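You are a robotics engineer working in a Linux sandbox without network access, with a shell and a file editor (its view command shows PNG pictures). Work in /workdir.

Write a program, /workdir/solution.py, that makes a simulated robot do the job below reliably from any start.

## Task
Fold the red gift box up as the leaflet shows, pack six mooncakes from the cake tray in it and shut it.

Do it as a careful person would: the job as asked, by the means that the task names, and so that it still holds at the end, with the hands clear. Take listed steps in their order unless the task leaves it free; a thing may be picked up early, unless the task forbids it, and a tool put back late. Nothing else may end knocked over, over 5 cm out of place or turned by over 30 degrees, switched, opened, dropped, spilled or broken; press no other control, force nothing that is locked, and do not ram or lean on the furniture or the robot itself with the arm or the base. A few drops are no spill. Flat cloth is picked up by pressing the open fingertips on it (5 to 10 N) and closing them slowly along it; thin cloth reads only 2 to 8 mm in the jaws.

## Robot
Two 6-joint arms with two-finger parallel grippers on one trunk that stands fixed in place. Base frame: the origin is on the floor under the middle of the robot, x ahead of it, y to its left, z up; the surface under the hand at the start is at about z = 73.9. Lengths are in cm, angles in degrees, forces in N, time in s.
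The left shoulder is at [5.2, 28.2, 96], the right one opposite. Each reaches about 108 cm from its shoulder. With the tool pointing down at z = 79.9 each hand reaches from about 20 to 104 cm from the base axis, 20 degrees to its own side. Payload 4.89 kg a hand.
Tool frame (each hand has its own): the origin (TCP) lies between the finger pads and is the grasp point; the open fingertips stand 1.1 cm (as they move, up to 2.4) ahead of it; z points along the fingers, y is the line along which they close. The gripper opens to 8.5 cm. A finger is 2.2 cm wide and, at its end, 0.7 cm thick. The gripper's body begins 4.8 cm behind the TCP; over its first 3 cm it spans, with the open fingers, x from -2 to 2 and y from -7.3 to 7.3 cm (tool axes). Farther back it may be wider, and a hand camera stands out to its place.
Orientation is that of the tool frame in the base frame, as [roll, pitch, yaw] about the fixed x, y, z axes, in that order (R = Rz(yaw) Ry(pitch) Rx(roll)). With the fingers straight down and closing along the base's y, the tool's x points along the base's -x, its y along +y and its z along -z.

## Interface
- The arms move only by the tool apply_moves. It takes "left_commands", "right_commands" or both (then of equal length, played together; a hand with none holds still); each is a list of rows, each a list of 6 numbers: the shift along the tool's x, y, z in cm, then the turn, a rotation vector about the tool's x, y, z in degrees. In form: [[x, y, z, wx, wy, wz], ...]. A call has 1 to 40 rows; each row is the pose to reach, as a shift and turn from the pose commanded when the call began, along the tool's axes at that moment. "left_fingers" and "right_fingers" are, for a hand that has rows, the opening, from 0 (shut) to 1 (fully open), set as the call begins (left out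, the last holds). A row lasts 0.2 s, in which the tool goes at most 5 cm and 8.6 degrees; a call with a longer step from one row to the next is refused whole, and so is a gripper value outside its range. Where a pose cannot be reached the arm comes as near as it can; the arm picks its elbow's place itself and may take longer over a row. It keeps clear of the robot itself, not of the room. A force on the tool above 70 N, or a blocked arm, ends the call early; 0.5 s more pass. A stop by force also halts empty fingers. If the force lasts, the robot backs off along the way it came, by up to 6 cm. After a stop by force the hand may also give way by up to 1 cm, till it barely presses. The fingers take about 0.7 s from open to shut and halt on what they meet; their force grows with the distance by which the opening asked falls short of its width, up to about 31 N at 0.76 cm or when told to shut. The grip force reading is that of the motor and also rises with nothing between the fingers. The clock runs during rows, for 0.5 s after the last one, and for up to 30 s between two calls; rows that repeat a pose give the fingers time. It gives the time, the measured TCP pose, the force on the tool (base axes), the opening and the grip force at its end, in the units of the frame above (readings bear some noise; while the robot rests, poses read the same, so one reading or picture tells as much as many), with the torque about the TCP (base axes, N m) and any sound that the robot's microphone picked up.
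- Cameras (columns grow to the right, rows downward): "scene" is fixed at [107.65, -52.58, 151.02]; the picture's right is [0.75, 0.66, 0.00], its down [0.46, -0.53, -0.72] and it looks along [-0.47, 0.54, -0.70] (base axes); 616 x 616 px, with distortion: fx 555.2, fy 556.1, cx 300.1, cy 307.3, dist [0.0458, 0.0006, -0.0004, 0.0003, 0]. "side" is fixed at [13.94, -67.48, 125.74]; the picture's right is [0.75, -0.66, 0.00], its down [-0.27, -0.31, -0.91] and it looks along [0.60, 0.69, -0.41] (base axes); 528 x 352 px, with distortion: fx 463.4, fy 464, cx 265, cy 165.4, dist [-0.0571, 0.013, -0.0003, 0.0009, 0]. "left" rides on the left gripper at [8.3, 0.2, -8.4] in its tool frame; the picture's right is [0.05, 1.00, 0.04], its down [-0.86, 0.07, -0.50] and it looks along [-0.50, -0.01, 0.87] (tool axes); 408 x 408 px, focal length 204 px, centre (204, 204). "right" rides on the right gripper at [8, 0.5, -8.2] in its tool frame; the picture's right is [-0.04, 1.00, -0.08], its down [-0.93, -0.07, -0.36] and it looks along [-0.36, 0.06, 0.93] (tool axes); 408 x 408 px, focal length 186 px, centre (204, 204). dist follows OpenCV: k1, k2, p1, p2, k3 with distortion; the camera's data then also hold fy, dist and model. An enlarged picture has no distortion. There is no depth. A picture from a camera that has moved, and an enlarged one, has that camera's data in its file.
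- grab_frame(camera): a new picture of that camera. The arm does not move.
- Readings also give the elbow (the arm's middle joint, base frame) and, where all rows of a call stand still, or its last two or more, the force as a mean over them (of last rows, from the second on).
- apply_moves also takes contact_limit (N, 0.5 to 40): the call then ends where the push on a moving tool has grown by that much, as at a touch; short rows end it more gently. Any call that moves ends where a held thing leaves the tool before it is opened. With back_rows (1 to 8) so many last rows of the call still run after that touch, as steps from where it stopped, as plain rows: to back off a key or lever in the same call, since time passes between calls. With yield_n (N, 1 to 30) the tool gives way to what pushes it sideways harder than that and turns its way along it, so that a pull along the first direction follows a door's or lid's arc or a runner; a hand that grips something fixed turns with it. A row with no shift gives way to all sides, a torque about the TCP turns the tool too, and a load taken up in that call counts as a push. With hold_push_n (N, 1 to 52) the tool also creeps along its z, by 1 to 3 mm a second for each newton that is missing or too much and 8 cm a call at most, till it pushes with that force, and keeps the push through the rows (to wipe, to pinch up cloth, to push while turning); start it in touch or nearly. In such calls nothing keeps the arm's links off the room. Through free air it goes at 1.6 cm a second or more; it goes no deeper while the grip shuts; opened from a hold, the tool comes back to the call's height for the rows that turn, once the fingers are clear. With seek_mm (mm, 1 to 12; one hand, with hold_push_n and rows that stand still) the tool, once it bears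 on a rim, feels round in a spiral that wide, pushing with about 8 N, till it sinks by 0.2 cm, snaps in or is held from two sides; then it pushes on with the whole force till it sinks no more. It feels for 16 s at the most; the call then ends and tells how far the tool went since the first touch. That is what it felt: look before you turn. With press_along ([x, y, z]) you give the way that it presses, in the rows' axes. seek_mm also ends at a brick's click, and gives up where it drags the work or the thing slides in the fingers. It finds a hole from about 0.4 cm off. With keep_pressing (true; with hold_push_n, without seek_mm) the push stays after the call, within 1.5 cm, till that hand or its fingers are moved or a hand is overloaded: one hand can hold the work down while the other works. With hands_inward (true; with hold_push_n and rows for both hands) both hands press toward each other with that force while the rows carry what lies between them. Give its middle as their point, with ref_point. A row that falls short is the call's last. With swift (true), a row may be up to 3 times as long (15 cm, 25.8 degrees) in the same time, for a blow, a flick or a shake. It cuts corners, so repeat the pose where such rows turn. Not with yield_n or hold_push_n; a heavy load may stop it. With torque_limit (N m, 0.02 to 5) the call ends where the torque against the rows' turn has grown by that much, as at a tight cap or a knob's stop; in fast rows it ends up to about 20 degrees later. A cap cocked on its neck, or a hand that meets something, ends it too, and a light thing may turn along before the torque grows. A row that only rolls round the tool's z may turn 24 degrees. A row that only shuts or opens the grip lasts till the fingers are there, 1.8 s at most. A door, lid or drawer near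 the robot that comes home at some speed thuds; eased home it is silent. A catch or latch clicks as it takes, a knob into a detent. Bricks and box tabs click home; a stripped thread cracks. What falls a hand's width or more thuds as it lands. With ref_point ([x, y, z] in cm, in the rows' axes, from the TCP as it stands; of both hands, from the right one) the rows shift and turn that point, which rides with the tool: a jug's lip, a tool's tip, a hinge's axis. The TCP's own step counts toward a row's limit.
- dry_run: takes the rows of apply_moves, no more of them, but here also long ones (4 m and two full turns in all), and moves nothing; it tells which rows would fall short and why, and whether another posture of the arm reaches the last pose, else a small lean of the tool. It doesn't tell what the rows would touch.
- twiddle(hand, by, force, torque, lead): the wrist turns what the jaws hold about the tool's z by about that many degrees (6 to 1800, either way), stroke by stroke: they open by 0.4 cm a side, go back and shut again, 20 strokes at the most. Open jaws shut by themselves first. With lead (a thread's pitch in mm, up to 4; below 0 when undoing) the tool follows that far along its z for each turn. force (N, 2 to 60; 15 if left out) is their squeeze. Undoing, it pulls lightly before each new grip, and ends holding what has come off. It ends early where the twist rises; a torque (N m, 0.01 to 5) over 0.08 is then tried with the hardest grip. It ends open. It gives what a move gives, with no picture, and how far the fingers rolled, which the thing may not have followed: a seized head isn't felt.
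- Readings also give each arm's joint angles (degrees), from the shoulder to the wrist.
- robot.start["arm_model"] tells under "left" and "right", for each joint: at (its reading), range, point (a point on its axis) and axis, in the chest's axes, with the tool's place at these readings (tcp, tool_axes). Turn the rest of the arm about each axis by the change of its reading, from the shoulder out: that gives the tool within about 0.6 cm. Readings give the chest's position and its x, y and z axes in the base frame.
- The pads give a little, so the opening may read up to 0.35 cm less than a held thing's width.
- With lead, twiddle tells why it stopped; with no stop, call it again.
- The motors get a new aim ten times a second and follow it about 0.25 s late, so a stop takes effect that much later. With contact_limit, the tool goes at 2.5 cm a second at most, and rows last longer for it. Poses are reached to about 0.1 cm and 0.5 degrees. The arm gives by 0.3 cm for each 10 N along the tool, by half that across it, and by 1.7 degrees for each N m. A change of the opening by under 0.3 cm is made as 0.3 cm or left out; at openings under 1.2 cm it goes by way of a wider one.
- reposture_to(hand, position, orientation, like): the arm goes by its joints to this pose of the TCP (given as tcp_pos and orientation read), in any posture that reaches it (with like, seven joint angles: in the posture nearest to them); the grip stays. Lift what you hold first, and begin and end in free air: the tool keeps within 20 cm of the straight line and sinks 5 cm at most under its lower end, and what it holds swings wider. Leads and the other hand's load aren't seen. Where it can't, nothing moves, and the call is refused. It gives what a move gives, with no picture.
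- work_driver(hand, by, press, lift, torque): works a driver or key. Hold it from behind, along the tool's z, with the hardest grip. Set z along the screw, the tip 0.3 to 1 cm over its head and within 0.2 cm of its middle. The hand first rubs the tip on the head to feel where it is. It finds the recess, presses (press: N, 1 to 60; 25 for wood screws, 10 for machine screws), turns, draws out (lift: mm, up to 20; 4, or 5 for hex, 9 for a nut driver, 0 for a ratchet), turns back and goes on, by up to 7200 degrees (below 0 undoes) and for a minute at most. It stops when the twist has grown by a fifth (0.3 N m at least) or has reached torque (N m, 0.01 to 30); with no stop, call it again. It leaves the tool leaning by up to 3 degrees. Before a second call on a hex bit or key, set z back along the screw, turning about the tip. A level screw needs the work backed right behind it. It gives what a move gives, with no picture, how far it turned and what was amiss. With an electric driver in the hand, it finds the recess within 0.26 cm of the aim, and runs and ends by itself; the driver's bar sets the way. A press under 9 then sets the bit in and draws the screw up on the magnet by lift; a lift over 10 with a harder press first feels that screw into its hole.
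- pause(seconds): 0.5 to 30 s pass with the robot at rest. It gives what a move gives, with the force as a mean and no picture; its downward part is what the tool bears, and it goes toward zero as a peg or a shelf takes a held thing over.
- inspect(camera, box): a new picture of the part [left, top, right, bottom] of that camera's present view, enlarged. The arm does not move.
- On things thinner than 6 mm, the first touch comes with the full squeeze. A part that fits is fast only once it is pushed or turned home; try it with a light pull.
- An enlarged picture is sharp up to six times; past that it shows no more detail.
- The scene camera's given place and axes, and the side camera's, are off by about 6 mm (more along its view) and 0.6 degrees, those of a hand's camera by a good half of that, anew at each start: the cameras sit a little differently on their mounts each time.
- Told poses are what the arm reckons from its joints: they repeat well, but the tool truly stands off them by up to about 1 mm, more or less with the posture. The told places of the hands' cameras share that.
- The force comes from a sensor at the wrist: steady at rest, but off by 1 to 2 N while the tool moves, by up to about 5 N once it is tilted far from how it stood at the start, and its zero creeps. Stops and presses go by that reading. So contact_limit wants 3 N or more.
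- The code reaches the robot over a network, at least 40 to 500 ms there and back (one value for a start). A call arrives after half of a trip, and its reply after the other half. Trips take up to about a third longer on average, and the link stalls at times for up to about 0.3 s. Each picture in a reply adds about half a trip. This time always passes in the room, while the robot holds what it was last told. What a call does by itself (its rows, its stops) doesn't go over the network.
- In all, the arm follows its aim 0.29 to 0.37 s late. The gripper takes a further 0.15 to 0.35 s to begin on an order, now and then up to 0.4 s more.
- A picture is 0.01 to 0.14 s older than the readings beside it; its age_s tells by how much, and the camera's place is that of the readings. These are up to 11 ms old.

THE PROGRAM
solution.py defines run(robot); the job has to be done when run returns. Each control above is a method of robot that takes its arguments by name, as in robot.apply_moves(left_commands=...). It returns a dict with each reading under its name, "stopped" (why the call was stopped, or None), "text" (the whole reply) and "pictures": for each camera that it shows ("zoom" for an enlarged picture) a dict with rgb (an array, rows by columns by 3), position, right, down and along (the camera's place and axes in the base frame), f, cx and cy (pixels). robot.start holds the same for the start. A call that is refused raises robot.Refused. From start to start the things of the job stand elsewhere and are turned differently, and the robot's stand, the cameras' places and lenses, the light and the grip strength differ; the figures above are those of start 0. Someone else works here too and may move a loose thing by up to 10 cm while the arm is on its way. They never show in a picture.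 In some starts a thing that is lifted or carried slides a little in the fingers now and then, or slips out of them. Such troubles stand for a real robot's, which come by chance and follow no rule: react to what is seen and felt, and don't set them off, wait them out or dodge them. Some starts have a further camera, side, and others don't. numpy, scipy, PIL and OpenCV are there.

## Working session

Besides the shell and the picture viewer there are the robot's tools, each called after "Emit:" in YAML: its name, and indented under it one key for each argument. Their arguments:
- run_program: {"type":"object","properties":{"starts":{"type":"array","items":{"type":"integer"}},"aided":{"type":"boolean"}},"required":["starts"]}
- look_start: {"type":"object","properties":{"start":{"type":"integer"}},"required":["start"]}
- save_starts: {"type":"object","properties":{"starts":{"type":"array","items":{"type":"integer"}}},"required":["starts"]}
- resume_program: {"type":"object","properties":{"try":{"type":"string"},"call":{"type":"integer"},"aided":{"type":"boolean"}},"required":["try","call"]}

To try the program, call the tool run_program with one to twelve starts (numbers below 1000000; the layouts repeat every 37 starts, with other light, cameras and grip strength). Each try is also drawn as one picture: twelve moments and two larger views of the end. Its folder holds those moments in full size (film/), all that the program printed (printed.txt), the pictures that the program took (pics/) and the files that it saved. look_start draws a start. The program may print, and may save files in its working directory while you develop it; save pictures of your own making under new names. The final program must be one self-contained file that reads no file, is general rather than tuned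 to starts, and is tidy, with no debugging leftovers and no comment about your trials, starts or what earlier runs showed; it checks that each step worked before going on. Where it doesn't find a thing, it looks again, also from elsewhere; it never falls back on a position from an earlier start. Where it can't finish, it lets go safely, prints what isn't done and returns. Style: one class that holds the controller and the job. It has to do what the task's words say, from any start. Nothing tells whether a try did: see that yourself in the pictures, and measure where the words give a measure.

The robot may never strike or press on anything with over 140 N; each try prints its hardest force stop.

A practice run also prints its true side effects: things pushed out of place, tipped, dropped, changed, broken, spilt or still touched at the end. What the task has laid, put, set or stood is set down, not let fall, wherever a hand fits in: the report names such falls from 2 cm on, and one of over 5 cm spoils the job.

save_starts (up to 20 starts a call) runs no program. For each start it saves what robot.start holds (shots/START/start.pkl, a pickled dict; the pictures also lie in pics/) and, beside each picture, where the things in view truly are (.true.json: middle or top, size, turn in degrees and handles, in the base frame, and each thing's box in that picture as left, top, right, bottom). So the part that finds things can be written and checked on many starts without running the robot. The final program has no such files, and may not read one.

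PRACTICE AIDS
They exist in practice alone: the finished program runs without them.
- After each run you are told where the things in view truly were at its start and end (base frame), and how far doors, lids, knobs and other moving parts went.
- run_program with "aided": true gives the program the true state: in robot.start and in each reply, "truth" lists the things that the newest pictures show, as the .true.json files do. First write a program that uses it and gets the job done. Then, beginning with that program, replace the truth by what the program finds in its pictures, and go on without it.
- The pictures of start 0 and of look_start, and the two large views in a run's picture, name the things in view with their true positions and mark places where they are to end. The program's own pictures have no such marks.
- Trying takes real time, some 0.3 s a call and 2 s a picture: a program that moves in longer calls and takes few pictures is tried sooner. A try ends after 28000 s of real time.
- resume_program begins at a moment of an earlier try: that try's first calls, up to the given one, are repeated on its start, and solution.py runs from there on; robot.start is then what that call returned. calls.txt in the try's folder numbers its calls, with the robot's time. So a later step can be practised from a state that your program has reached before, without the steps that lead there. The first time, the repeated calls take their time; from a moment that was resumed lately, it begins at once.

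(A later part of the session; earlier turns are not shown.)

```bash
cd /workdir && cat src/d_room.py src/g_pack.py src/z_run.py dev.py full.py build.sh sub.py
```

```text
    # ---------------------------------------------------------------- seeing the cakes and the table

    def cake_outline(self, view, cakes, diameter, height):
        """Points round each cake (x, y, height of its foot): on its top's far rim and on its foot's near rim."""
        ring = cakes[..., None, :] + COMPASS * diameter / 2
        far = (cakes - view["pose"][:3, 3]) @ COMPASS.T > -diameter / 2
        return ring + Z * (self.table + far[..., None] * height)

    def spot_cakes(self, views, middle, radius, foot=TRAY):
        """Rough places of cakes, the clearest first: where edges run along a cake's outline in the views."""
        cell = 0.25
        grids = [self.level_grid(middle, radius + 3, cell, height) for height in (foot, foot + self.cake_size[1])]
        total = count = warm = 0
        for view in views:
            fields = []
            for grid in grids:
                pixels = self.project(view, grid)
                tones = [sample(tone, pixels, 0) for tone in view["tones"]]
                slopes = [dx + 1j * dy for dx, dy in (np.gradient(cv2.GaussianBlur(tone, (0, 0), 0.8), cell) for tone in tones)]
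                seen = ndimage.minimum_filter(sample(view["open"], pixels, 0) > 0.99, 5)
                fields.append((sum(slope ** 2 for slope in slopes) / (sum(abs(slope) ** 2 for slope in slopes) + 0.08) * seen, seen))
            warm = warm + np.sign(tones[0] - self.warm_level[view["camera"]]) * seen
            for way in COMPASS[::2]:
                far = (grids[0] - view["pose"][:3, 3]) @ way > -self.cake_size[0] / 2
                shift = -np.round(way[:2] * self.cake_size[0] / 2 / cell).astype(int)
                edge, seen = (np.where(far, np.roll(top, shift, (0, 1)), np.roll(low, shift, (0, 1))) for low, top in zip(*fields))
                total, count = total + (edge / complex(*way[:2]) ** 2).real, count + seen
        score = total / (count + 4) * (ndimage.minimum_filter(warm, 7) > 0)
        peaks = (score == ndimage.maximum_filter(score, 23)) & (score > 0.33)
        self.scores = np.sort(score[peaks])[::-1]
        return list((grids[0][peaks] - Z * self.table)[np.argsort(-score[peaks])])

    def measure_cakes(self, views, cakes, resize=False):
        """Exact places of cakes from the sharpest edges near their outlines; with `resize`, their size too."""
        steps = np.arange(-0.8, 0.81, 0.05)
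        cakes, size = np.array(cakes), self.cake_size.copy()
        for spread in (0.5, 0.3, 0.25):
            rows, offsets = [], []
            for view in views:
                ring = self.cake_outline(view, cakes, *size)
                pixels = self.project(view, ring[:, :, None] + steps[:, None] * COMPASS[:, None])
                slope = np.linalg.norm([ndimage.gaussian_filter1d(sample(tone, pixels, 0), 1.5, order=1, mode="nearest")
                                        for tone in view["tones"]], axis=0)
                best = np.argmax(slope * np.exp(-(steps / spread) ** 4 / 8), -1)
                good = (sample(view["open"], pixels, 0).min(-1) > 0.99) & (slope.max(-1) > 0.25)
                rays = ring - view["pose"][:3, 3]
                lean = np.sum(rays * COMPASS, -1) / -rays[..., 2]
                for cake, way in zip(*np.nonzero(good)):
                    rows.append(np.append(np.outer(np.arange(len(cakes)) == cake, COMPASS[way, :2]), [0.5, max(lean[cake, way], 0)]))
                    offsets.append(steps[best[cake, way]])
            prior = np.diag([0.3] * 2 * len(cakes) + [0.5 if resize else 5] * 2)
            rows, offsets = np.vstack([*rows, prior]), np.append(offsets, np.zeros(len(prior)))
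            change = np.zeros(len(prior))
            for _ in range(8):
                weight = 1 / np.hypot(1, (offsets - rows @ change) / 0.1)
                change = np.linalg.lstsq(rows * weight[:, None], offsets * weight, rcond=None)[0]
            cakes[:, :2] += change[:-2].reshape(-1, 2)
            size += change[-2:]
        if resize:
            self.cake_size = size
        return list(cakes)

    def chart_table(self, views):
        """Finds the table's edge next to the robot, the cakes, and the room that tray and leaflet take up."""
        grid = self.level_grid(self.place, 75, 1, 0)
        votes = []
        for view in views:
            warmth, seen = self.lay_out(view, view["tones"][0], grid)
            votes.append(np.sign(warmth - self.warm_level[view["camera"]]) * seen)
        close = [vote for vote, view in zip(votes, views) if view["camera"] in HANDS]
        top = np.where(np.min(close, 0) < 0, -1, np.max(close, 0))
        near = np.hypot(*(grid[..., :2] - self.place[:2]).T).T < 50
        bins, edges = np.arange(-50, 10, 0.25), []
        for yaw in np.arange(-35, 35.1, 0.5):
            inward = np.array([cos(yaw), sin(yaw)])
            profile = np.histogram((grid[near][:, :2] - self.place[:2]) @ inward, bins, weights=top[near])[0]
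            rise = np.convolve(profile, np.repeat([1, -1], 40), "valid")
            edges.append((rise.max(), *inward, self.place[:2] @ inward + bins[rise.argmax() + 40]))
        self.table_edge = np.array(max(edges)[1:])

        cakes = [cake for cake in self.spot_cakes(views, self.place[:2] - [0, 20], 55) if self.inland(cake) > 1]
        cakes = [cake for cake in cakes if np.linalg.norm(cake - np.median(cakes[:5], 0)) < 22][:CAKES]
        self.tray = np.mean(cakes, 0)[:2] if cakes else self.beside_box("right", 0, 35)
        to_cakes = np.min([np.linalg.norm(grid[..., :2] - cake[:2], axis=-1) for cake in cakes] or [np.inf], 0)
        solid = ndimage.grey_closing((np.sum(votes, 0) <= 0) | (to_cakes < 3), 7) & (self.inland(grid) > 2)
        tall = solid & (self.inland(grid) > 20) & (to_cakes > 9)
        run = np.cumsum(tall, 0)
        run -= np.maximum.accumulate(run * ~tall, 0)
        heights = np.where(solid, np.clip(3 * run, 3, 27), -1)
        self.room = grid[0, 0], ndimage.distance_transform_edt(np.arange(40) > heights[..., None]) - 0.5

    def inland(self, points):
        """How far points lie behind the table's edge."""
        return points[..., :2] @ self.table_edge[:2] - self.table_edge[2]

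    def elbow_room(self, points):
        """How far points are from the tray, the leaflet and all that is not known to be bare table."""
        corner, distances = self.room
        return ndimage.map_coordinates(distances, np.moveaxis(points - corner, -1, 0), order=1, mode="nearest")

    # ---------------------------------------------------------------- packing

    def in_box(self, point):
        return np.all(np.abs(carry(np.linalg.inv(self.box_frame()), point)[:2]) < (9.6, 7.2))

    def view_cakes(self, middle):
        """Views of a spot on the table from two sides and from afar."""
        views = []
        for yaw in (60, -20):
            self.travel({"right": self.lookout("right", middle, yaw, 20)}, {"right": 8.5})
            views.append(self.snap("right"))
        return [*views, self.snap("scene", np.append(middle[:2], self.table))]

    def find_cakes(self):
        """Looks for the cakes that are not yet in the box, from above their last place and on the way to the box."""
        for middle in (self.tray, (self.tray + self.place[:2]) / 2):
            views = self.view_cakes(middle)
            found = [cake for cake in self.spot_cakes(views, middle, 26) if not self.in_box(cake) and self.inland(cake) > 0]
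            if found:
                self.cakes = self.measure_cakes(views[:2], found[:len(self.slots)], resize=len(self.slots) == CAKES)
                self.tray = np.mean(self.cakes, 0)[:2]
                return
        raise RuntimeError("no further cake is to be found")

    def count_cakes(self):
        """Looks which places in the box are still empty, and notes the cakes that lie between places."""
        views = self.view_cakes(self.place)[:2]
        self.look()
        found = [cake for cake in self.spot_cakes(views, self.place, 12, CARD) if self.in_box(cake)][:CAKES]
        apart = cdist(np.reshape(found, (-1, 3))[:, :2], carry(self.box_frame(), SLOTS)[:, :2]) > 1.3
        self.slots = [slot for slot, empty in zip(SLOTS, apart.all(0)) if empty]
        self.cakes = [cake for cake, astray in zip(found, apart.all(1)) if astray]

    def grasp_for(self, cake, others, slot):
        """The yaw and lean that reach a cake and its slot and leave the fingers most room."""
        target = self.place[2] + 45
        options = list(itertools.product(target + np.arange(-105, 76, 15), (0, 12, 20)))
        picks = np.array([on_cake(cake + self.table * Z, *option) for option in options])
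        drops = [self.box_frame() @ on_cake(slot, 45, lean) for _, lean in options]
        opening = self.cake_size[0] + 1.2
        room = self.clearance([Part("right", opening, [*(pose(3.5 * Z) @ picks), *drops])]).reshape(2, -1).min(0)
        things = [carry(self.box_frame(), self.box_points(self.angles))]
        things += [other + COMPASS * self.cake_size[0] / 2 + Z * (self.table + 1.5) for other in others]
        spheres = self.hand_spheres("right", opening)
        free = [np.min(cdist(carry(pick, spheres[:, :3]), np.vstack(things)).min(1) - spheres[:, 3]) for pick in picks]
        effort = [abs(yaw - target) / 300 + lean / 50 for yaw, lean in options]
        return options[np.argmax(3 * np.minimum(room, 0) + np.minimum(free, 0.5) - effort)]

    def pick_cake(self, slot):
        """Takes the next cake in a grip too light to dent it; gives the hand's lean, or None if the cake has gone."""
        def urgency(cake):
            beyond_reach = max(0, -self.posture("right", on_cake(cake + self.table * Z, 0, 0), 0)[2][0])
            return np.linalg.norm(cake[:2] - self.place[:2]) - 50 * beyond_reach

        cake, *self.cakes = sorted(self.cakes, key=urgency)
        yaw, lean = self.grasp_for(cake, self.cakes, slot)
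        self.travel({"right": self.lifted(on_cake(cake + self.table * Z, yaw, lean), 12)}, {"right": self.cake_size[0] + 1.2})
        views = [self.snap("right")]
        seen = [spot for spot in self.spot_cakes(views, cake, 4, cake[2]) if np.linalg.norm(spot - cake) < 1]
        if not seen:
            self.cakes = []
            return None
        cake = self.measure_cakes(views, seen[:1])[0]
        if not self.move({"right": [on_cake(cake + (self.table + up) * Z, yaw, lean) for up in (4, 0)]}, touch=4):
            raise RuntimeError("the fingers met something beside a cake")
        for bite in self.bite + 0.31 * np.arange(4):
            self.move(jaws={"right": self.cake_size[0] - bite}, dwell=2)
            if self.squeeze("right") > 1.8:
                self.bite = bite + (4 - self.squeeze("right")) / 15
                return lean
        raise RuntimeError("the jaws found no cake")

    def lay_cake(self, slot, lean):
        """Carries the held cake low to the front wall, over it and down to its slot; tells whether it got there."""
        start = np.linalg.inv(self.box_frame()) @ self.aim["right"]
        low, high, gate = TRAY + self.cake_size[1] + 0.7, WALL + 1.3, np.array([slot[0], -12, 0])
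        stops = [] if self.in_box(self.aim["right"][:3, 3]) else [gate + low * Z, gate + high * Z]
        path = [on_cake(stop, 45, lean) for stop in (*stops, slot + high * Z, slot + high * Z, slot + 1.2 * Z)]
        start[2, 3] = path[0][2, 3]
        if not self.work({"right": [start, start, *path]}, step=2.5, loaded=True) or self.squeeze("right") < 0.7:
            return False
        self.work({"right": [on_cake(slot, 45, lean)]}, step=0.25, touch=3, loaded=True)
        self.move(jaws={"right": self.jaws["right"] + 0.9}, dwell=2)
        return True

    def pack_cake(self):
        """Takes one cake to the next empty place, and looks into the box after a slip and after the last one."""
        if not self.cakes:
            self.find_cakes()
        lean = self.pick_cake(self.slots[0])
        if lean is not None:
            laid = self.lay_cake(self.slots[0], lean)
            self.withdraw()
            if laid and len(self.slots) > 1:
                self.slots = self.slots[1:]
                self.look()
            else:
                self.count_cakes()

    # ---------------------------------------------------------------- the job

    def do_step(self, name, parts, expected):
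        """Works one crease and sees that its panel stays where it should."""
        action, slack = {"side": (self.fold_up, 12), "wing": (self.fold_up, 7), "flap": (self.fold_up, 16),
                         "ear": (self.fold_ear, 20), "front": (self.raise_front, 15), "inner": (self.roll_front, 20),
                         "back": (self.crease_back, 12), "lid": (self.shut_lid, 5)}[name.removesuffix(" wall").split()[-1]]
        self.take_up(parts)
        self.bent.add(name)
        action(name, *parts)
        self.angles[name] = expected
        self.withdraw()
        self.look([name])
        if self.angles[name] < expected - slack:
            raise RuntimeError(f"the {name} did not stay folded")

    def let_go(self):
        """Opens the jaws a little and lifts the hands off the work."""
        self.move(jaws={hand: min(8.5, self.width(hand) + 1.3) for hand in HANDS}, dwell=2)
        self.withdraw()

    def do_job(self):
        """Goes through the leaflet's steps, packing the cakes before the last; after a setback it looks and tries again."""
        self.survey()
        setbacks = 0
        for _ in range(60):
            try:
                name, parts = self.choose(self.stages)
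                if name == "lid" and self.slots:
                    self.pack_cake()
                    continue
                self.do_step(name, parts, self.stages[0][name])
                del self.stages[0][name]
                self.stages, setbacks = [stage for stage in self.stages if stage], 0
                if not self.stages:
                    return
            except RuntimeError:
                setbacks += 1
                if setbacks > 5:
                    raise
                self.let_go()
                self.cakes = []
                self.look([name for name in PANELS if name in self.bent])
        raise RuntimeError("the work makes no headway")

    def run(self):
        try:
            self.do_job()
            print("The box is folded, packed with six mooncakes and shut.")
        except (RuntimeError, self.robot.Refused) as trouble:
            left = ", ".join(name for stage in self.stages for name in stage)
            print(f"Not done, as {trouble}. Still to fold: {left}. Cakes still to pack: {len(self.slots)}.")
            with contextlib.suppress(RuntimeError, self.robot.Refused):
                self.let_go()


def run(robot):
    BoxPacker(robot).run()


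import pickle, time, builtins, traceback
from PIL import Image
np.set_printoptions(precision=2, suppress=True, linewidth=220)
def log(*a):
    with open('log.txt', 'a') as f: builtins.print(*a, file=f)
def ab(name): return ''.join(w[0] for w in name.split()) + ('g' if name.endswith('wing') else '')
class Count:
    def __init__(s, r): s._r = r; s.n = 0; s.start = r.start; s.Refused = r.Refused; s.truth = {}; s.cakes = []; s.pics = []
    def __getattr__(s, k):
        f = getattr(s._r, k)
        def g(**kw):
            s.n += 1; r = f(**kw)
            if r.get('stopped'): log('   STOP', s.n, r['stopped'][:130])
            if 'heard' in r.get('text', ''): log('   ', s.n, [l for l in r['text'].split('\n') if 'heard' in l][0][:80])
            if k == 'apply_moves': s.truth = {}
            tr = r.get('truth') if r.get('pictures') else None
            if tr:
                tr = tr['things'] if isinstance(tr, dict) else tr
                s.cakes = [t for t in tr if t['name'] == 'mooncake']
                s.truth.update({t['name'].replace('red gift box ', '').replace('left', 'near').replace('right', 'far').replace('lid ', ''): t for t in tr})
            return r
        return g
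class Dev(BoxPacker):
    verbose = True
    def ck(s, name):
        log('==', name, 'call', s.robot.n, 't', s.reading.get('t'))
        pickle.dump({k: v for k, v in s.__dict__.items() if k not in ('robot', 'ways', 'room', 'overviews')}, open(f'ck_{s.robot.n}.pkl', 'wb'))
    @classmethod
    def resume(cls, robot, run, n):
        s = cls.__new__(cls); s.__dict__.update(pickle.load(open(f'/workdir/runs/{run}/ck_{n}.pkl', 'rb')))
        s.room, s.overviews = pickle.load(open(f'/workdir/runs/{run}/room.pkl', 'rb')); s.keep_room()
        s.robot = Count(robot); s.robot.n = n; s.ways = {}; s.survey = lambda: None
        return s
    def keep_room(s):
        pickle.dump(((s.room[0], s.room[1].astype(np.float32)), {'scene': {**s.overviews['scene'], 'tones': None}}), open('room.pkl', 'wb'))
    def view(s, camera, picture):
        v = super().view(camera, picture); v['n'] = s.robot.n
        with open('views.pkl', 'ab') as f: pickle.dump((s.robot.n, camera, {k: x for k, x in picture.items() if k != 'rgb'}, {k: x for k, x in s.reading.items() if k[:4] in ('left', 'righ')}), f)
        return v
    def chart_table(s, views):
        super().chart_table(views); s.keep_room(); log('chart', round(s.table, 2), s.table_edge, s.tray, s.scores[:9], s.mount_error)
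    def choose(s, stages):
        s.ck('choose'); name, parts = super().choose(stages)
        log('  ', name, [(p.hand[0], attitude_of(p.poses[0]).round().tolist()) for p in parts], s.rate([parts], [s.place])[1]); return name, parts
    def slide(s, place, parts):
        log('   slide', s.place, '->', place, parts[0].hand, parts[0].opening); super().slide(place, parts)
    def fit_box(s, views, place, calibrate=False):
        r = super().fit_box(views, place, calibrate); s.counts = r[3]
        if calibrate: log('   calib', r[0], r[3].tolist())
        return r
    def recognise(s, views, place, creases=()):
        before = dict(s.angles)
        ok = super().recognise(views, place, creases); T = s.robot.truth; extra = ''
        with open('looks.pkl', 'ab') as f: pickle.dump(([v['n'] for v in views], place, before, set(s.bent), list(creases), T), f)
        if 'red gift box' in T:
            b = T['red gift box']; extra = f"err {s.place - [*b['centre'][:2], b['yaw']]}"
        ang = ' '.join(f"{ab(k)}={s.angles[k]:.0f}" + (f"/{T[k]['now']:.0f}" if k in T else '') for k in PANELS if k in s.bent)
        log('   look' if ok else '   LOOK FAILED', s.robot.n, s.place, extra, ' '.join(f'{a}/{b}' for a, b in s.counts), ang); return ok
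    def move(s, paths=None, jaws=None, **k):
        ok = super().move(paths, jaws, **k)
        who = [f.name for f in traceback.extract_stack() if f.name not in ('move', 'work', 'stroke')][-1]
        I = np.linalg.inv(s.box_frame()) if s.place is not None else np.eye(4)
        line = f"      m {s.robot.n} {who} " + ' '.join(f"{h[0]}{carry(I @ s.measured(h), 2.4 * Z).round(1)} F{(I[:3, :3] @ s.force(h)).round(0)} w{s.width(h)}/{s.squeeze(h)}" for h in HANDS)
        with open('moves.txt', 'a') as f: builtins.print(re.sub(r' +', ' ', line), file=f)
        for h in HANDS:
            g = gap(s.aim[h], s.measured(h))
            if g[0] > 1.2 or g[1] > 4 or np.linalg.norm(s.force(h)) > 30: log('   OFF', s.robot.n, who, h, np.round(g, 1), s.force(h))
        return ok
    def spot_cakes(s, views, *a):
        r = super().spot_cakes(views, *a); log('   spot', s.robot.n, s.scores[:9]); return r
    def measure_cakes(s, views, cakes, resize=False):
        r = super().measure_cakes(views, cakes, resize)
        if s.robot.cakes:
            tc = np.array([c['centre'][:2] for c in s.robot.cakes]); m = np.array(r)[:, :2]
            log('   cakes', (m - tc[cdist(m, tc).argmin(1)]).round(2).tolist(), s.cake_size, s.robot.cakes[0]['size'])
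        elif resize: log('   size', s.cake_size)
        return r
    def lay_cake(s, slot, lean):
        log('   grip', s.width('right'), s.squeeze('right'), 'lean', lean); ok = super().lay_cake(slot, lean)
        if not ok: log('   SLIP')
        return ok
    def count_cakes(s):
        super().count_cakes(); log('   count: empty', len(s.slots), 'astray', s.cakes)
    def let_go(s):
        log('   TROUBLE', s.robot.n, traceback.format_exc().strip().split('\n')[-1]); super().let_go()
def run(robot):
    Dev(Count(robot)).run()
#!/bin/bash
# build.sh [devfile]: core.py = the parts; solution.py = core + run() or a dev tail
cd /workdir; cat src/[a-y]_*.py > core.py
if [ -n "$1" ]; then cat core.py dev.py $1 > solution.py; else cat core.py src/z_run.py > solution.py; fi
python -m py_compile solution.py
def sub(f,*pairs):
    f='/workdir/'+f; s=open(f).read()
    for a,b in pairs:
        assert a in s,(f,a); s=s.replace(a,b)
    open(f,'w').write(s)
def block(f,a,b,new):
    f='/workdir/'+f; s=open(f).read(); i=s.index(a); j=s.index(b,i+1) if b else len(s)
    open(f,'w').write(s[:i]+new+s[j:])
```

```bash
cd /workdir && cut -c1-260 runs/028_start16/log.txt | tail -60; ls runs/028_start16
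```

```text
   near back ear [('l', [-90.0, -0.0, -0.0]), ('r', [90.0, -0.0, -28.0])] [1.02]
   look 125 [74.57 15.28 11.37] err [-0.03 -0.02  0.37] 41/54 66/108 133/163 ns=83/83 nfe=73/76 fs=81
   STOP 126 stopped in row 2 (left hand): the force on the tool changed by as much as was asked; the commanded pose now lies on the row's line
   TROUBLE 126 RuntimeError: a hand met something on its way down
   look 131 [74.86 15.22 11.42] err [-0.04  0.02  0.42] 60/75 88/118 131/160 ns=82/81 nfe=73/76 fs=81
== choose call 131 t 166.3
   near back ear [('l', [-90.0, -0.0, -0.0]), ('r', [90.0, -0.0, -28.0])] [1.02]
   look 135 [74.87 15.23 11.45] err [-0.03  0.03  0.45] 46/53 73/109 130/161 ns=81/81 nfe=73/76 fs=81
   look 147 [74.88 15.25 11.6 ] err [-0.02  0.05 -0.4 ] 79/93 84/111 112/134 ns=82/82 nfe=74/76 nbe=91/94 fs=80
== choose call 147 t 187.1
   slide [74.88 15.25 11.6 ] -> [70.38 15.25  1.6 ] left 2.4
   look 151 [74.96 15.25 11.68] err [ 0.06  0.05 -0.32] 49/85 40/41 134/157 ns=81/82 nfe=73/76 nbe=92/94 fs=82/82
   look 159 [70.4  15.24  1.59] err [ 0.1   0.04 -0.41] 43/80 49/52 132/154 ns=81/82 nfe=72/76 nbe=92/94 fs=81/82
   far front ear [('r', [90.0, -0.0, -30.0]), ('l', [-90.0, -0.0, 15.0])] [2.]
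   look 163 [70.33 15.23  1.43] err [ 0.03  0.03 -0.57] 38/67 78/123 113/115 ns=83 nfe=70 nbe=94/94 fs=82/82
   STOP 164 stopped in row 2 (right hand): the force on the tool changed by as much as was asked; the commanded pose now lies on the row's lin
   TROUBLE 164 RuntimeError: a hand met something on its way down
   look 169 [69.86 15.52  0.76] err [-0.04  0.02 -0.24] 35/64 76/109 114/116 ns=83 nfe=70 nbe=93/94 fs=83/82
== choose call 169 t 214.2
   far front ear [('r', [90.0, -0.0, -0.0]), ('l', [-90.0, -0.0, 28.0])] [0.8]
   look 173 [69.8  15.52  0.76] err [-0.1   0.02 -0.24] 44/62 44/70 131/143 ns=84 nfe=70 nbe=89/94 fs=81/82
   STOP 174 stopped in row 2 (right hand): the force on the tool changed by as much as was asked; the commanded pose now lies on the row's lin
   TROUBLE 174 RuntimeError: a hand met something on its way down
   look 179 [69.42 15.66  0.05] err [-0.08 -0.04  0.05] 36/60 41/52 138/148 ns=83 nfe=69 nbe=88 fs=82/82
== choose call 179 t 223.3
   far front ear [('r', [90.0, -0.0, -0.0]), ('l', [-90.0, -0.0, 28.0])] [1.3]
   look 183 [69.45 15.66  0.04] err [-0.05 -0.04  0.04] 45/65 43/64 126/134 ns=83 nfe=70 nbe=88/93 fs=82/82
   STOP 184 stopped in row 2 (right hand): the force on the tool changed by as much as was asked; the commanded pose now lies on the row's lin
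   TROUBLE 184 RuntimeError: a hand met something on its way down
   look 189 [69.05 15.82 -0.63] err [0.05 0.02 0.37] 43/64 40/52 116/124 ns=83 nfe=71 nbe=89 fs=82/82
== choose call 189 t 231.8
   far front ear [('r', [90.0, -0.0, -0.0]), ('l', [-90.0, -0.0, 28.0])] [1.58]
   look 193 [68.99 15.82 -0.71] err [-0.01  0.02  0.29] 45/65 42/67 138/148 ns=83 nfe=71 nbe=88/93 fs=82/82
   look 202 [69.   15.8  -0.74] err [-0.   -0.    0.26] 56/71 89/99 103/104 ns=82 nfe=71/76 nbe=88 fs=82/82 ffe=75/77
== choose call 202 t 247.4
   far back ear [('l', [-90.0, -0.0, -0.0]), ('r', [90.0, -0.0, -28.0])] [0.14]
   look 206 [69.   15.81 -0.68] err [0.   0.01 0.32] 36/49 75/83 126/126 ns=83 nfe=69 nbe=90 fs=81/82 ffe=76/77
   STOP 207 stopped in row 2 (left hand): the force on the tool changed by as much as was asked; the commanded pose now lies on the row's line
   TROUBLE 207 RuntimeError: a hand met something on its way down
   look 212 [68.81 15.77 -0.9 ] err [ 0.01 -0.03  0.1 ] 34/56 79/89 126/127 ns=83 nfe=125 nbe=90 fs=80/81 ffe=77/77
== choose call 212 t 256.5
   far back ear [('l', [-90.0, -0.0, -0.0]), ('r', [90.0, -0.0, -28.0])] [0.14]
   look 216 [68.82 15.77 -0.89] err [ 0.02 -0.03  0.11] 34/57 80/86 126/127 ns=83 nfe=114 nbe=90 fs=80/81 ffe=77/77
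   look 228 [68.89 15.77 -0.67] err [-0.01  0.07  0.33] 78/98 76/83 92/100 ns=79 nfe=114 nbe=93 fs=81/81 ffe=78/76 fbe=92/92
== choose call 228 t 277.5
   front wall [('r', [90.0, -0.0, -0.0]), ('l', [0.0, -0.0, 15.0])] [2.]
   look 232 [68.93 15.76 -0.67] err [0.03 0.06 0.33] 83/107 63/67 110/110 ns=81/81 nfe=113 nbe=95/93 fs=81/81 ffe=74 fbe=92/92
   look 243 [69.   15.83 -0.92] err [-0.    0.03  0.08] 80/108 43/52 109/111 fw=40/38 ns=75/75 nfe=113 nbe=94/93 fs=74/75 ffe=73 fbe=92/92
== choose call 243 t 304.8
   inner wall [('r', [0.0, -0.0, -0.0]), ('l', [-90.0, -0.0, 20.0])] [2.]
   look 247 [68.98 15.84 -0.89] err [-0.02  0.04  0.11] 65/82 54/54 108/112 fw=39/38 ns=76 nfe=109/76 nbe=94 fs=74/75 ffe=73/76 fbe=92/92
   OFF 251 roll_front right [2.7 0.4] [-12.9 -13.4  45.4]
   OFF 252 roll_front right [1.7 1.5] [ -7.23 -11.96  35.7 ]
   STOP 258 stopped in row 2 (right hand): the held thing left the tool; the commanded pose is now the measured one
   TROUBLE 259 RuntimeError: the inner wall's tabs did not lock
   LOOK FAILED 264 [68.98 15.84 -0.89] err [0.18 1.14 0.11] 28/85 17/61 48/89 fw=39/57 iw=0/57 ns=76/83 nfe=109/84 nbe=94 fs=74/83 ffe=73/84 fbe=92/91
   LOOK FAILED 264 [68.98 15.84 -0.89] err [0.18 1.14 0.11] 14/53 2/39 13/106 fw=39/57 iw=0/57 ns=76/83 nfe=109/84 nbe=94 fs=74/83 ffe=73/84 fbe=92/91
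   LOOK FAILED 268 [68.98 15.84 -0.89] err [ 9.08 12.24 -0.89] 32/180 4/153 1/132 fw=39/42 iw=0/55 ns=76/81 nfe=109/78 nbe=94 fs=74/81 ffe=73/78 fbe=92/91
   LOOK FAILED 268 [68.98 15.84 -0.89] err [ 9.08 12.24 -0.89] 23/155 29/171 10/28 fw=39/42 iw=0/55 ns=76/81 nfe=109/78 nbe=94 fs=74/81 ffe=73/78 fbe=92/91
   TROUBLE 269 RuntimeError: the box is not to be made out
calls.txt
ck_108.pkl
ck_121.pkl
ck_131.pkl
ck_14.pkl
ck_147.pkl
ck_169.pkl
ck_179.pkl
ck_189.pkl
ck_202.pkl
ck_212.pkl
ck_228.pkl
ck_243.pkl
ck_30.pkl
ck_58.pkl
ck_68.pkl
ck_78.pkl
ck_88.pkl
ck_98.pkl
film
film.png
log.txt
looks.pkl
moves.txt
pics
printed.txt
room.pkl
solution.py
views.pkl
```

```bash
cd /workdir && tail -24 runs/028_start16/moves.txt | cut -c1-200; ls old; grep -n "def roll" -A32 old/*.py | head -120
```

```text
 m 235 hook_edge l[-0.1 2. 0.2] F[-5. -1. 17.] w0.0/26.9 r[ 0.1 -19.6 0. ] F[-1. -0. 6.] w0.0/26.5
 m 236 hook_edge l[-0. 2.1 0.2] F[-4. 1. 16.] w0.0/26.3 r[ 0.1 -18.9 0.3] F[ 1. -8. 0.] w0.0/23.4
 m 237 hook_edge l[0. 2.1 0.2] F[-3. 1. 15.] w0.0/26.3 r[ 0.1 -18.9 0. ] F[-2. -7. 4.] w0.0/22.8
 m 238 hook_edge l[0. 2.1 0.2] F[-3. 1. 16.] w0.0/25.9 r[ 0.1 -13.6 9. ] F[-0. -2. 1.] w0.0/26.6
 m 239 raise_front l[0. 2.1 0.2] F[-4. 2. 16.] w0.0/26.6 r[ 0. -19.3 5.9] F[-0. -0. 0.] w0.0/26.1
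 m 240 withdraw l[-0.1 2. 8.7] F[-1. -1. -0.] w0.0/26.6 r[ 0.1 -19.3 8.5] F[-1. -0. -0.] w0.0/26.8
 m 244 travel l[9.6 3. 8.7] F[-1. -1. -0.] w2.99/0.1 r[ 0.1 -19.8 8.5] F[-1. 0. 0.] w3.6/0.2
 m 248 take_up l[9.6 3. 2.6] F[-0. -1. 0.] w2.99/0.1 r[ 0.1 -19.8 5.4] F[-1. 0. 0.] w3.6/0.0
 m 249 hold l[9.5 3. 2.7] F[-0. -1. 1.] w0.22/26.4 r[ 0.1 -19.8 5.4] F[-1. 0. 0.] w3.6/0.0
 m 250 roll_front l[9.5 3. 2.7] F[-0. -1. 2.] w0.22/26.4 r[ 0.1 -5.9 5.8] F[ 1. -0. 2.] w3.64/0.0
 m 251 roll_front l[9.5 3. 2.7] F[ 2. 0. -0.] w0.22/26.1 r[ 0. -6. 4.3] F[-13. -14. 45.] w5.08/27.1
 m 252 roll_front l[9.6 3.2 2.6] F[ 3. 5. -0.] w0.22/26.5 r[ 0.1 -6.2 3.4] F[ -7. -12. 36.] w5.44/21.9
 m 253 roll_front l[9.7 3.4 2.6] F[ 4. 10. 0.] w0.29/26.9 r[-0.1 -6.4 0.5] F[ -5. -12. 9.] w5.08/9.0
 m 254 roll_front l[9.7 3.4 2.6] F[3. 8. 0.] w0.25/26.4 r[-0. -6.6 0.5] F[-4. -9. 2.] w5.08/8.5
 m 255 roll_front l[9.7 3.3 2.6] F[2. 6. 0.] w0.25/26.7 r[-0. -6.8 0.5] F[-3. -7. 1.] w5.04/7.6
 m 256 roll_front l[9.6 3.2 2.6] F[1. 4. 1.] w0.25/26.6 r[ 0. -7. 0.5] F[-2. -5. 1.] w5.0/6.2
 m 257 roll_front l[9.6 3.2 2.6] F[1. 3. 1.] w0.25/26.3 r[-0. -7.1 0.5] F[-1. -4. 2.] w4.97/4.7
 m 259 roll_front l[9.5 3. 2.5] F[-0. -1. 0.] w2.99/0.1 r[ 0. -7. 0.7] F[-1. 1. 0.] w3.92/0.8
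 m 260 let_go l[9.6 3. 2.6] F[-1. -1. -0.] w4.28/0.0 r[ 0. -7. 0.7] F[-0. 1. 0.] w5.26/1.1
 m 261 withdraw l[9.6 3. 8.7] F[-0. -2. -0.] w4.28/0.1 r[ 0. -7. 8.6] F[-0. 0. -0.] w5.26/1.0
 m 265 travel l[-9.2 15.9 23.6] F[-0. -1. -0.] w4.28/0.0 r[ -8.7 -16.1 23.6] F[-1. 0. -0.] w5.29/1.8
 m 269 travel l[-9.2 15.9 23.6] F[-0. -1. -1.] w4.28/0.1 r[ -8.7 -16.1 23.6] F[-0. 0. -0.] w5.29/2.0
 m 270 let_go l[-9.2 15.9 23.6] F[-0. -1. -1.] w5.62/0.1 r[ -8.7 -16.1 23.6] F[-0. 0. -0.] w6.59/0.0
 m 271 withdraw l[-9.2 15.9 23.6] F[-0. -1. -1.] w5.62/0.2 r[ -8.7 -16.1 23.6] F[-1. 0. -0.] w6.59/0.1
e1.py
e2.py
e3.py
e4.py
e4a.py
e4b.py
e4c.py
e5.py
e6.py
e7.py
e8.py
e9.py
lib.py
old/e4.py:74:    def roll(s):
old/e4.py-75-        R=ori(0); w=3.6
old/e4.py-76-        at=lambda u,z:s.tip([0,-7.2+u,z],R,0)
old/e4.py-77-        lead=lambda u,z:at(u-.75-w/2,z)
old/e4.py-78-        s.mv('right',lead(-10,5.5),f=w)
old/e4.py-79-        s.mv('right',[lead(-10.6*np.cos(a),10.6*np.sin(a)-1.3) for a in np.radians([45,60,75,90])],v=1.5); s.rep('90')
old/e4.py-80-        for a in(30,60,85):
old/e4.py-81-            s.mv('right',[lead(.2+3.8*np.sin(b),5.4+3.8*np.cos(b)) for b in np.radians([a-13,a])],v=1); s.rep(a)
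old/e4.py-82-        for z in(4.5,3.2,1.7):
old/e4.py-83-            s.mv('right',lead(4,z),v=.7); s.rep(z)
old/e4.py-84-        s.mv('right',at(-.1+1.2,1.7),f=2.4,hold=2); s.rep(w)
old/e4.py-85-        s.mv('right',at(-.1+1.2,.6),f=2.4,hold=2); s.rep(w); s.ck('pre')
old/e4.py-86-        for w in(1.8,1.4,1,.6,0):
old/e4.py-87-            s.mv('right',at(-.1+max(w,.7)/2,.6),f=w,hold=2); s.rep(w); print(s.last['right_finger_force'])
old/e4.py-88-        print(s.last['text'].split('chest axes')[1],list(s.last))
old/e4.py-89-        s.pic()
old/e4.py-90-        s.mv('right',at(.25,.6),f=4,hold=2); s.rep('open')
old/e4.py-91-        s.mv('right',at(.25,9)); s.rep('open')
old/e4.py-92-    def pic(s):
old/e4.py-93-        s.zoom('side',s.B[:3,3],18); s.zoom('scene',s.B[:3,3]+[0,5,0],24)
```

```bash
cd /workdir && cut -c1-220 runs/028_start5/log.txt | grep -v "^   look.*nfe" | head -60; tail -22 runs/028_start5/log.txt | cut -c1-220
```

```text
   calib [80.7  33.04 56.37] [[212, 212], [197, 201], [200, 210]]
   STOP 2 stopped in row 14 (left hand): the force on the tool changed by as much as was asked; the commanded pose now lies on the row's lin
   calib [80.26 32.83 56.36] [[88, 91], [45, 46], [174, 174], [150, 157], [153, 158], [79, 79], [164, 166]]
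   spot 14 [0.67 0.62 0.61 0.56 0.53 0.38 0.38 0.34]
chart 73.49 [ 0.99  0.11 67.46] [88.42 -5.71] [0.67 0.62 0.61 0.56 0.53 0.38 0.38 0.34] {'scene': array([-0.57,  0.12, -0.01,  0.21,  0.75, -0.77]), 'right': array([ 0.1 ,  0.2 , -0.04, -0.27, -0.04, -0.04]), 'left': arr
== choose call 14 t 21.8
   slide [80.26 32.83 56.36] -> [78.76 26.83 56.36] left 0
   look 18 [80.27 32.79 56.31] err [-0.03  0.09  0.31] 123/139 49/54 168/168 
   look 26 [78.97 26.89 54.2 ] err [-0.03  0.09  0.2 ] 120/141 46/49 178/180 
   far side [('l', [0.0, -0.0, -0.0]), ('r', [15.0, -25.0, -30.0])] [1.29]
   look 30 [78.94 26.93 54.2 ] err [-0.06  0.13  0.2 ] 69/69 117/120 120/120 
   look 42 [78.94 26.84 54.44] err [-0.06  0.14  0.44] 49/64 93/112 141/149 fs=83/83
== choose call 42 t 69.3
   slide [78.94 26.84 54.44] -> [ 77.44  32.84 -35.56] left 2.4
   look 46 [78.96 26.83 54.45] err [-0.04  0.13  0.45] 60/74 40/43 156/173 fs=83/83
   look 54 [ 77.31  32.86 -35.82] err [-0.09  0.06  0.18] 49/75 46/63 185/204 fs=82/83
   near side [('l', [0.0, -0.0, -0.0]), ('r', [30.0, -0.0, -35.0])] [0.87]
   look 58 [ 77.37  32.88 -35.76] err [-0.03  0.08  0.24] 95/100 94/101 139/156 fs=82/83
   look 70 [ 77.62  32.64 -35.65] err [-0.08  0.04  0.35] 99/134 89/96 142/163 ns=83/82 fs=82/83
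== choose call 70 t 120.1
   near front ear [('r', [90.0, -0.0, -30.0]), ('l', [-90.0, -0.0, 15.0])] [2.]
   look 74 [ 77.6   32.66 -35.58] err [-0.1   0.06  0.42] 66/101 101/144 128/143 ns=84/82 fs=82
   STOP 75 stopped in row 2 (right hand): the force on the tool changed by as much as was asked; the commanded pose now lies on the row's lin
   TROUBLE 75 RuntimeError: a hand met something on its way down
   look 80 [ 78.47  32.92 -33.54] err [-0.03  0.02  0.46] 44/81 88/132 128/146 ns=76/76 fs=81
== choose call 80 t 131.8
   near front ear [('r', [90.0, -0.0, -30.0]), ('l', [-90.0, -0.0, 15.0])] [2.]
   look 84 [ 78.47  32.93 -33.53] err [-0.03  0.03  0.47] 42/68 91/158 127/144 ns=76/76 fs=80
   STOP 85 stopped in row 2 (right hand): the force on the tool changed by as much as was asked; the commanded pose now lies on the row's lin
   TROUBLE 85 RuntimeError: a hand met something on its way down
   look 90 [ 78.84  33.06 -32.45] err [-0.06  0.06  0.55] 44/83 86/133 128/147 ns=78/77 fs=80
== choose call 90 t 140.6
   near front ear [('r', [90.0, -0.0, -30.0]), ('l', [-90.0, -0.0, 15.0])] [2.]
   look 94 [ 78.84  33.06 -32.43] err [-0.06  0.06  0.57] 42/70 90/155 127/145 ns=77/77 fs=80
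   STOP 95 stopped in row 2 (right hand): the force on the tool changed by as much as was asked; the commanded pose now lies on the row's lin
   TROUBLE 95 RuntimeError: a hand met something on its way down
   look 100 [ 79.24  33.09 -31.53] err [-0.06  0.09  0.47] 50/84 89/131 131/146 ns=79/78 fs=80
== choose call 100 t 149.4
   near front ear [('r', [90.0, -0.0, -30.0]), ('l', [-90.0, -0.0, 15.0])] [2.]
   look 104 [ 79.24  33.08 -31.55] err [-0.06  0.08  0.45] 44/68 94/162 131/148 ns=78/78 fs=80
   STOP 105 stopped in row 2 (right hand): the force on the tool changed by as much as was asked; the commanded pose now lies on the row's lin
   TROUBLE 105 RuntimeError: a hand met something on its way down
   look 110 [ 79.7   33.14 -30.59] err [-0.1   0.04  0.41] 48/82 93/136 132/146 ns=80/79 fs=80
== choose call 110 t 158.5
   near front ear [('r', [90.0, -0.0, -30.0]), ('l', [-90.0, -0.0, 15.0])] [2.]
   look 114 [ 79.7   33.14 -30.58] err [-0.1   0.04  0.42] 45/77 99/143 130/145 ns=80/79 fs=80
== choose call 123 t 174.3
   far front ear [('r', [90.0, -0.0, -30.0]), ('l', [-90.0, -0.0, 15.0])] [0.78]
   STOP 128 stopped in row 2 (right hand): the force on the tool changed by as much as was asked; the commanded pose now lies on the row's lin
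   TROUBLE 128 RuntimeError: a hand met something on its way down
== choose call 133 t 183.8
   far front ear [('r', [90.0, -0.0, -30.0]), ('l', [-90.0, -0.0, 15.0])] [0.89]
   STOP 138 stopped in row 2 (right hand): the force on the tool changed by as much as was asked; the commanded pose now lies on the row's lin
   TROUBLE 138 RuntimeError: a hand met something on its way down
== choose call 143 t 192.8
   far front ear [('r', [90.0, -0.0, -30.0]), ('l', [-90.0, -0.0, 15.0])] [1.07]
   STOP 148 stopped in row 2 (right hand): the force on the tool changed by as much as was asked; the commanded pose now lies on the row's lin
   TROUBLE 148 RuntimeError: a hand met something on its way down
== choose call 153 t 201.7
   far front ear [('r', [90.0, -0.0, -30.0]), ('l', [-90.0, -0.0, 15.0])] [1.14]
   look 300 [77.04 22.83 24.65] err [-0.06  0.13 -0.35] 73/77 64/66 112/122 fw=39/38 ns=73 nfe=71 nbe=91 fs=61/62 ffe=73/71 fbe=92/91
   TROUBLE 302 RuntimeError: the jaws found no wall to hold
   look 307 [77.1  22.91 24.43] err [-0.    0.11  0.43] 71/72 56/60 118/125 fw=38/38 iw=2/1 ns=72 nfe=72 nbe=91 fs=61/62 ffe=73/71 fbe=93/91
== choose call 307 t 398.8
   inner wall [('r', [0.0, -15.0, -0.0]), ('l', [-90.0, -0.0, 20.0])] [2.]
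   look 311 [77.09 22.92 24.43] err [-0.01  0.12  0.43] 71/76 66/68 110/120 fw=38/38 iw=2/1 ns=73 nfe=72 nbe=91 fs=61/62 ffe=72/71 fbe=94/91
   TROUBLE 313 RuntimeError: the jaws found no wall to hold
   look 318 [77.11 23.02 23.94] err [ 0.01  0.12 -0.06] 71/72 54/58 109/122 fw=38/38 iw=3/1 ns=73 nfe=72 nbe=91 fs=61/62 ffe=72/71 fbe=95/91
== choose call 318 t 410.6
   inner wall [('r', [0.0, -15.0, -0.0]), ('l', [-90.0, -0.0, 20.0])] [2.]
   look 322 [77.12 23.04 23.99] err [ 0.02  0.14 -0.01] 72/76 70/70 105/119 fw=38/38 iw=2/1 ns=73 nfe=71 nbe=91 fs=61/62 ffe=73/71 fbe=95/91
   TROUBLE 324 RuntimeError: the jaws found no wall to hold
   look 329 [77.11 23.21 23.18] err [0.01 0.11 0.18] 71/72 52/56 110/123 fw=38/38 iw=3/1 ns=73 nfe=72 nbe=91 fs=61/62 ffe=72/71 fbe=96/91
== choose call 329 t 422.3
   inner wall [('r', [0.0, -15.0, -0.0]), ('l', [-90.0, -0.0, 20.0])] [2.]
   look 333 [77.1  23.2  23.15] err [0.   0.1  0.15] 73/77 68/70 102/111 fw=38/38 iw=2/1 ns=73 nfe=72 nbe=91 fs=61/62 ffe=71/71 fbe=97/91
   TROUBLE 335 RuntimeError: the jaws found no wall to hold
   look 340 [77.23 23.31 22.81] err [ 0.03  0.11 -0.19] 70/70 51/56 106/122 fw=38/38 iw=3/1 ns=73 nfe=72 nbe=91 fs=61/62 ffe=71/71 fbe=97/91
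== choose call 340 t 434.0
   inner wall [('r', [0.0, -15.0, -0.0]), ('l', [-90.0, -0.0, 20.0])] [2.]
   look 344 [77.22 23.31 22.8 ] err [ 0.02  0.11 -0.2 ] 71/76 68/70 103/108 fw=38/38 iw=2/1 ns=73 nfe=72 nbe=91 fs=61/62 ffe=72/71 fbe=98/91
   TROUBLE 346 RuntimeError: the jaws found no wall to hold
```

```bash
cd /workdir && ls runs/028_start16/pics | tail -22; cat mont.py; sed -n 1,75p old/e4.py
```

```text
276_right.json
276_right.png
277_zoom.json
277_zoom.png
280_left.json
280_left.png
281_right.json
281_right.png
282_zoom.json
282_zoom.png
298_left.json
298_left.png
299_right.json
299_right.png
300_zoom.json
300_zoom.png
303_left.json
303_left.png
304_right.json
304_right.png
305_zoom.json
305_zoom.png
import sys,glob,cv2,numpy as np,os
# mont.py [run prefix] pattern cols size
run=sorted(glob.glob('runs/'+sys.argv[1]+'*'))[-1] if sys.argv[1]!='-' else sorted(glob.glob('runs/*'))[-1]
fs=sorted(glob.glob(run+'/'+(sys.argv[2] if len(sys.argv)>2 else 'k*.png')))
cols=int(sys.argv[3]) if len(sys.argv)>3 else 4; S=int(sys.argv[4]) if len(sys.argv)>4 else 408
ims=[]
for f in fs:
    im=cv2.imread(f); k=S/max(im.shape[:2]); im=cv2.resize(im,None,fx=k,fy=k,interpolation=cv2.INTER_AREA if k<1 else cv2.INTER_CUBIC)
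    o=np.zeros((S,S,3),np.uint8); o[:im.shape[0],:im.shape[1]]=im[:S,:S]
    o=(255*(o/255.)**0.75).astype(np.uint8)
    cv2.putText(o,os.path.basename(f)[:-4],(4,16),0,.55,(0,255,255),1,cv2.LINE_AA); ims.append(o)
while len(ims)%cols: ims.append(np.zeros((S,S,3),np.uint8))
cv2.imwrite('v/m.png',np.vstack([np.hstack(ims[i:i+cols]) for i in range(0,len(ims),cols)])); print(run,len(fs))
def ori(yaw=0,lean=(0,0)):
    l=np.array([-lean[1],lean[0],0.])
    return Rot.from_rotvec(l,degrees=True).as_matrix()@rot(Z,yaw)@DOWN
def tiplen(w): return np.interp(w,[0,2,4,6,7.5,8.5],[2.4,2.38,2.22,1.9,1.5,1.1])
OT={'left':'right','right':'left'}
PIV={'back wall':(0,7.2),'front wall':(0,-7.2),'left side':(-9.6,0),'right side':(9.6,0)}
class M(Dev):
    def locate(s):
        s.frame('scene')
        b=s.now['red gift box']; c=np.array(b['centre']); A=[(0,0)];Q=[c[:2]]
        for k,p in PIV.items():
            if k in s.now: A.append(p);Q.append(s.now[k]['pivot'][:2])
        A=np.array(A)@[1,1j];Q=np.array(Q)@[1,1j]
        y=np.angle(np.sum((Q-Q.mean())*np.conj(A-A.mean()))+30*np.exp(1j*np.radians(b['yaw'])))
        o=Q.mean()-A.mean()*np.exp(1j*y)
        s.B=pose([o.real,o.imag,73.94],rot(Z,np.degrees(y))); print('locate',np.round(o,2),np.degrees(y).round(1),s.angles())
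    def tip(s,p,R,w=0): return s.B@pose(p,R)@pose([0,0,-tiplen(w)])
    def rep(s,tag):
        I=np.linalg.inv(s.B)
        snd=[l for l in s.last['text'].split('\n') if 'sound' in l or 'click' in l or 'heard' in l]
        print(tag,*[f"{h[0]} {(I@s.meas(h)@[0,0,2.4,1])[:3]} F{np.array(s.last.get(h+'_mean force',s.F(h))).round(1)} w{s.last[h+'_gripper_width']}" for h in('left','right')],s.angles(),*snd)
    def mv(s,h,P,f=None,**kw): return s.go(**{h:P,h[0]+'f':f},**kw)
    def up(s,T,z=11):
        T=T.copy(); T[2,3]=max(T[2,3],s.B[2,3]+z); return T
    def setup(s,h,T,w,hp,hR,hw,force=24):
        o=OT[h]
        cs=np.array([[a*1.1,b*(hw/2+.75),0] for a in(-1,1) for b in(-1,1)])@hR.T
        H=lambda z:s.tip([*hp,z+.15-cs[:,2].min()],hR,hw)
        s.go(**{h:s.up(s.cmd[h]),o:s.up(s.cmd[o])})
        s.go(**{h:[s.up(T),T],o:[s.up(H(1)),H(1)],h[0]+'f':w,o[0]+'f':hw})
        s.mv(o,H(-force/22),v=.5); s.rep('hold')
    def hook(s,h,hinge,e,L,yaw,over,hp,hR,hw,c=.55,top=60):
        R=ori(yaw); e=np.array([*e,0.]); O=np.array([*hinge,0.])
        at=lambda r,z:s.tip(O+e*(r+1.1)+Z*z,R)
        if hp is None: s.grip(h,at(L+.6,.8),0,1,-1)
        else: s.setup(h,at(L+.6,.8),0,hp,hR,hw)
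        s.mv(h,[at(L+.6,-.15),at(L-c,-.1),at(L-c,.35),at(L+.2,.2),at(L+.2,-.15),at(L-c,-.1)],v=.2); s.rep('push')
        P=[]
        for a in range(0,top+1,5):
            r=L-np.interp(a,[20,60],[c,.25]);A=np.radians(a)
            P.append(at(r*np.cos(A),r*np.sin(A)-.05))
        s.mv(h,P); s.rep('arc')
        if over:
            def ov(a):
                r=np.interp(a,[90,130],[L-1.4,L-.7]);A=np.radians(a); return at(r*np.cos(A)+.08*np.sin(A),.08+r*np.sin(A)-.08*np.cos(A))
            s.mv(h,[ov(a) for a in np.linspace(90,over,6)],v=1,hold=1); s.rep('over')
            s.mv(h,[ov(a) for a in np.linspace(over,90,4)]+[at(2,3.5)],v=1.5); s.rep('rel')
    def grip(s,h,T,w,sx,sy):
        o=OT[h]
        G=lambda u:s.tip([sx*(9.6-u),-sy*3,2.6],ori(90*sy,(0,-sy*20)),0)
        s.go(**{h:s.up(s.cmd[h],9.5),o:s.up(s.cmd[o],9.5)})
        s.go(**{h:[s.up(T,9.5),T],o:[s.up(G(-.3),9.5),G(-.3)],h[0]+'f':w,o[0]+'f':3})
        s.mv(o,G(0),f=0,hold=3); s.rep('grip')
    def ear(s,h,sx,sy):
        o=OT[h]; R=ori(-90*sy);w=4.5 if sy>0 else 0
        at=lambda u,v,z=1.6:s.tip([sx*(9.6-u),sy*(6.95+v),z],R,w)
        off=w/2+.4 if w else 0
        arc=lambda a:at(3.2*np.sin(np.radians(a))-off,3.2*np.cos(np.radians(a)))
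        s.grip(h,at(-5.5-off,3.2),w,sx,sy)
        if w:
            s.mv(h,[arc(a) for a in range(0,121,20)]+[at(.3,-2.6)],v=1.2)
            s.mv(h,at(.3,-2.6),f=.8,hold=3); s.rep('pinch')
            s.mv(h,[at(.3,-2.6)]*3+[arc(a) for a in(120,90,60,45)],f=w)
        else:
            s.mv(h,[arc(a) for a in range(0,121,20)],v=1.2); s.rep('ear')
            s.mv(h,[arc(a) for a in(90,60,30)])
        s.mv(o,s.cmd[o],f=3,hold=2); s.rep('rel')
    def front(s):
        s.hook('right',(8.05,-7.2),(0,-1),10.67,90,0,None,None,None,c=.4)
        R=ori(90)
        s.mv('right',[s.tip([8.05,-8.3-u,z],R) for u,z in((2.5,9.3),(0,9))],v=1.5); s.rep('up')
        s.mv('right',[s.tip([8.05,-8.3-u,z],R) for u,z in((2.5,9),(6,7.5),(11,6))]); s.rep('rel')
        s.locate(); s.ck('front')
    def roll(s):
        R=ori(0); w=3.6
```

```bash
cd /workdir && python mont.py 028_start16 'pics/[23][890][0-9]_*.png' 3 408
```

```text
runs/028_start16 14
```

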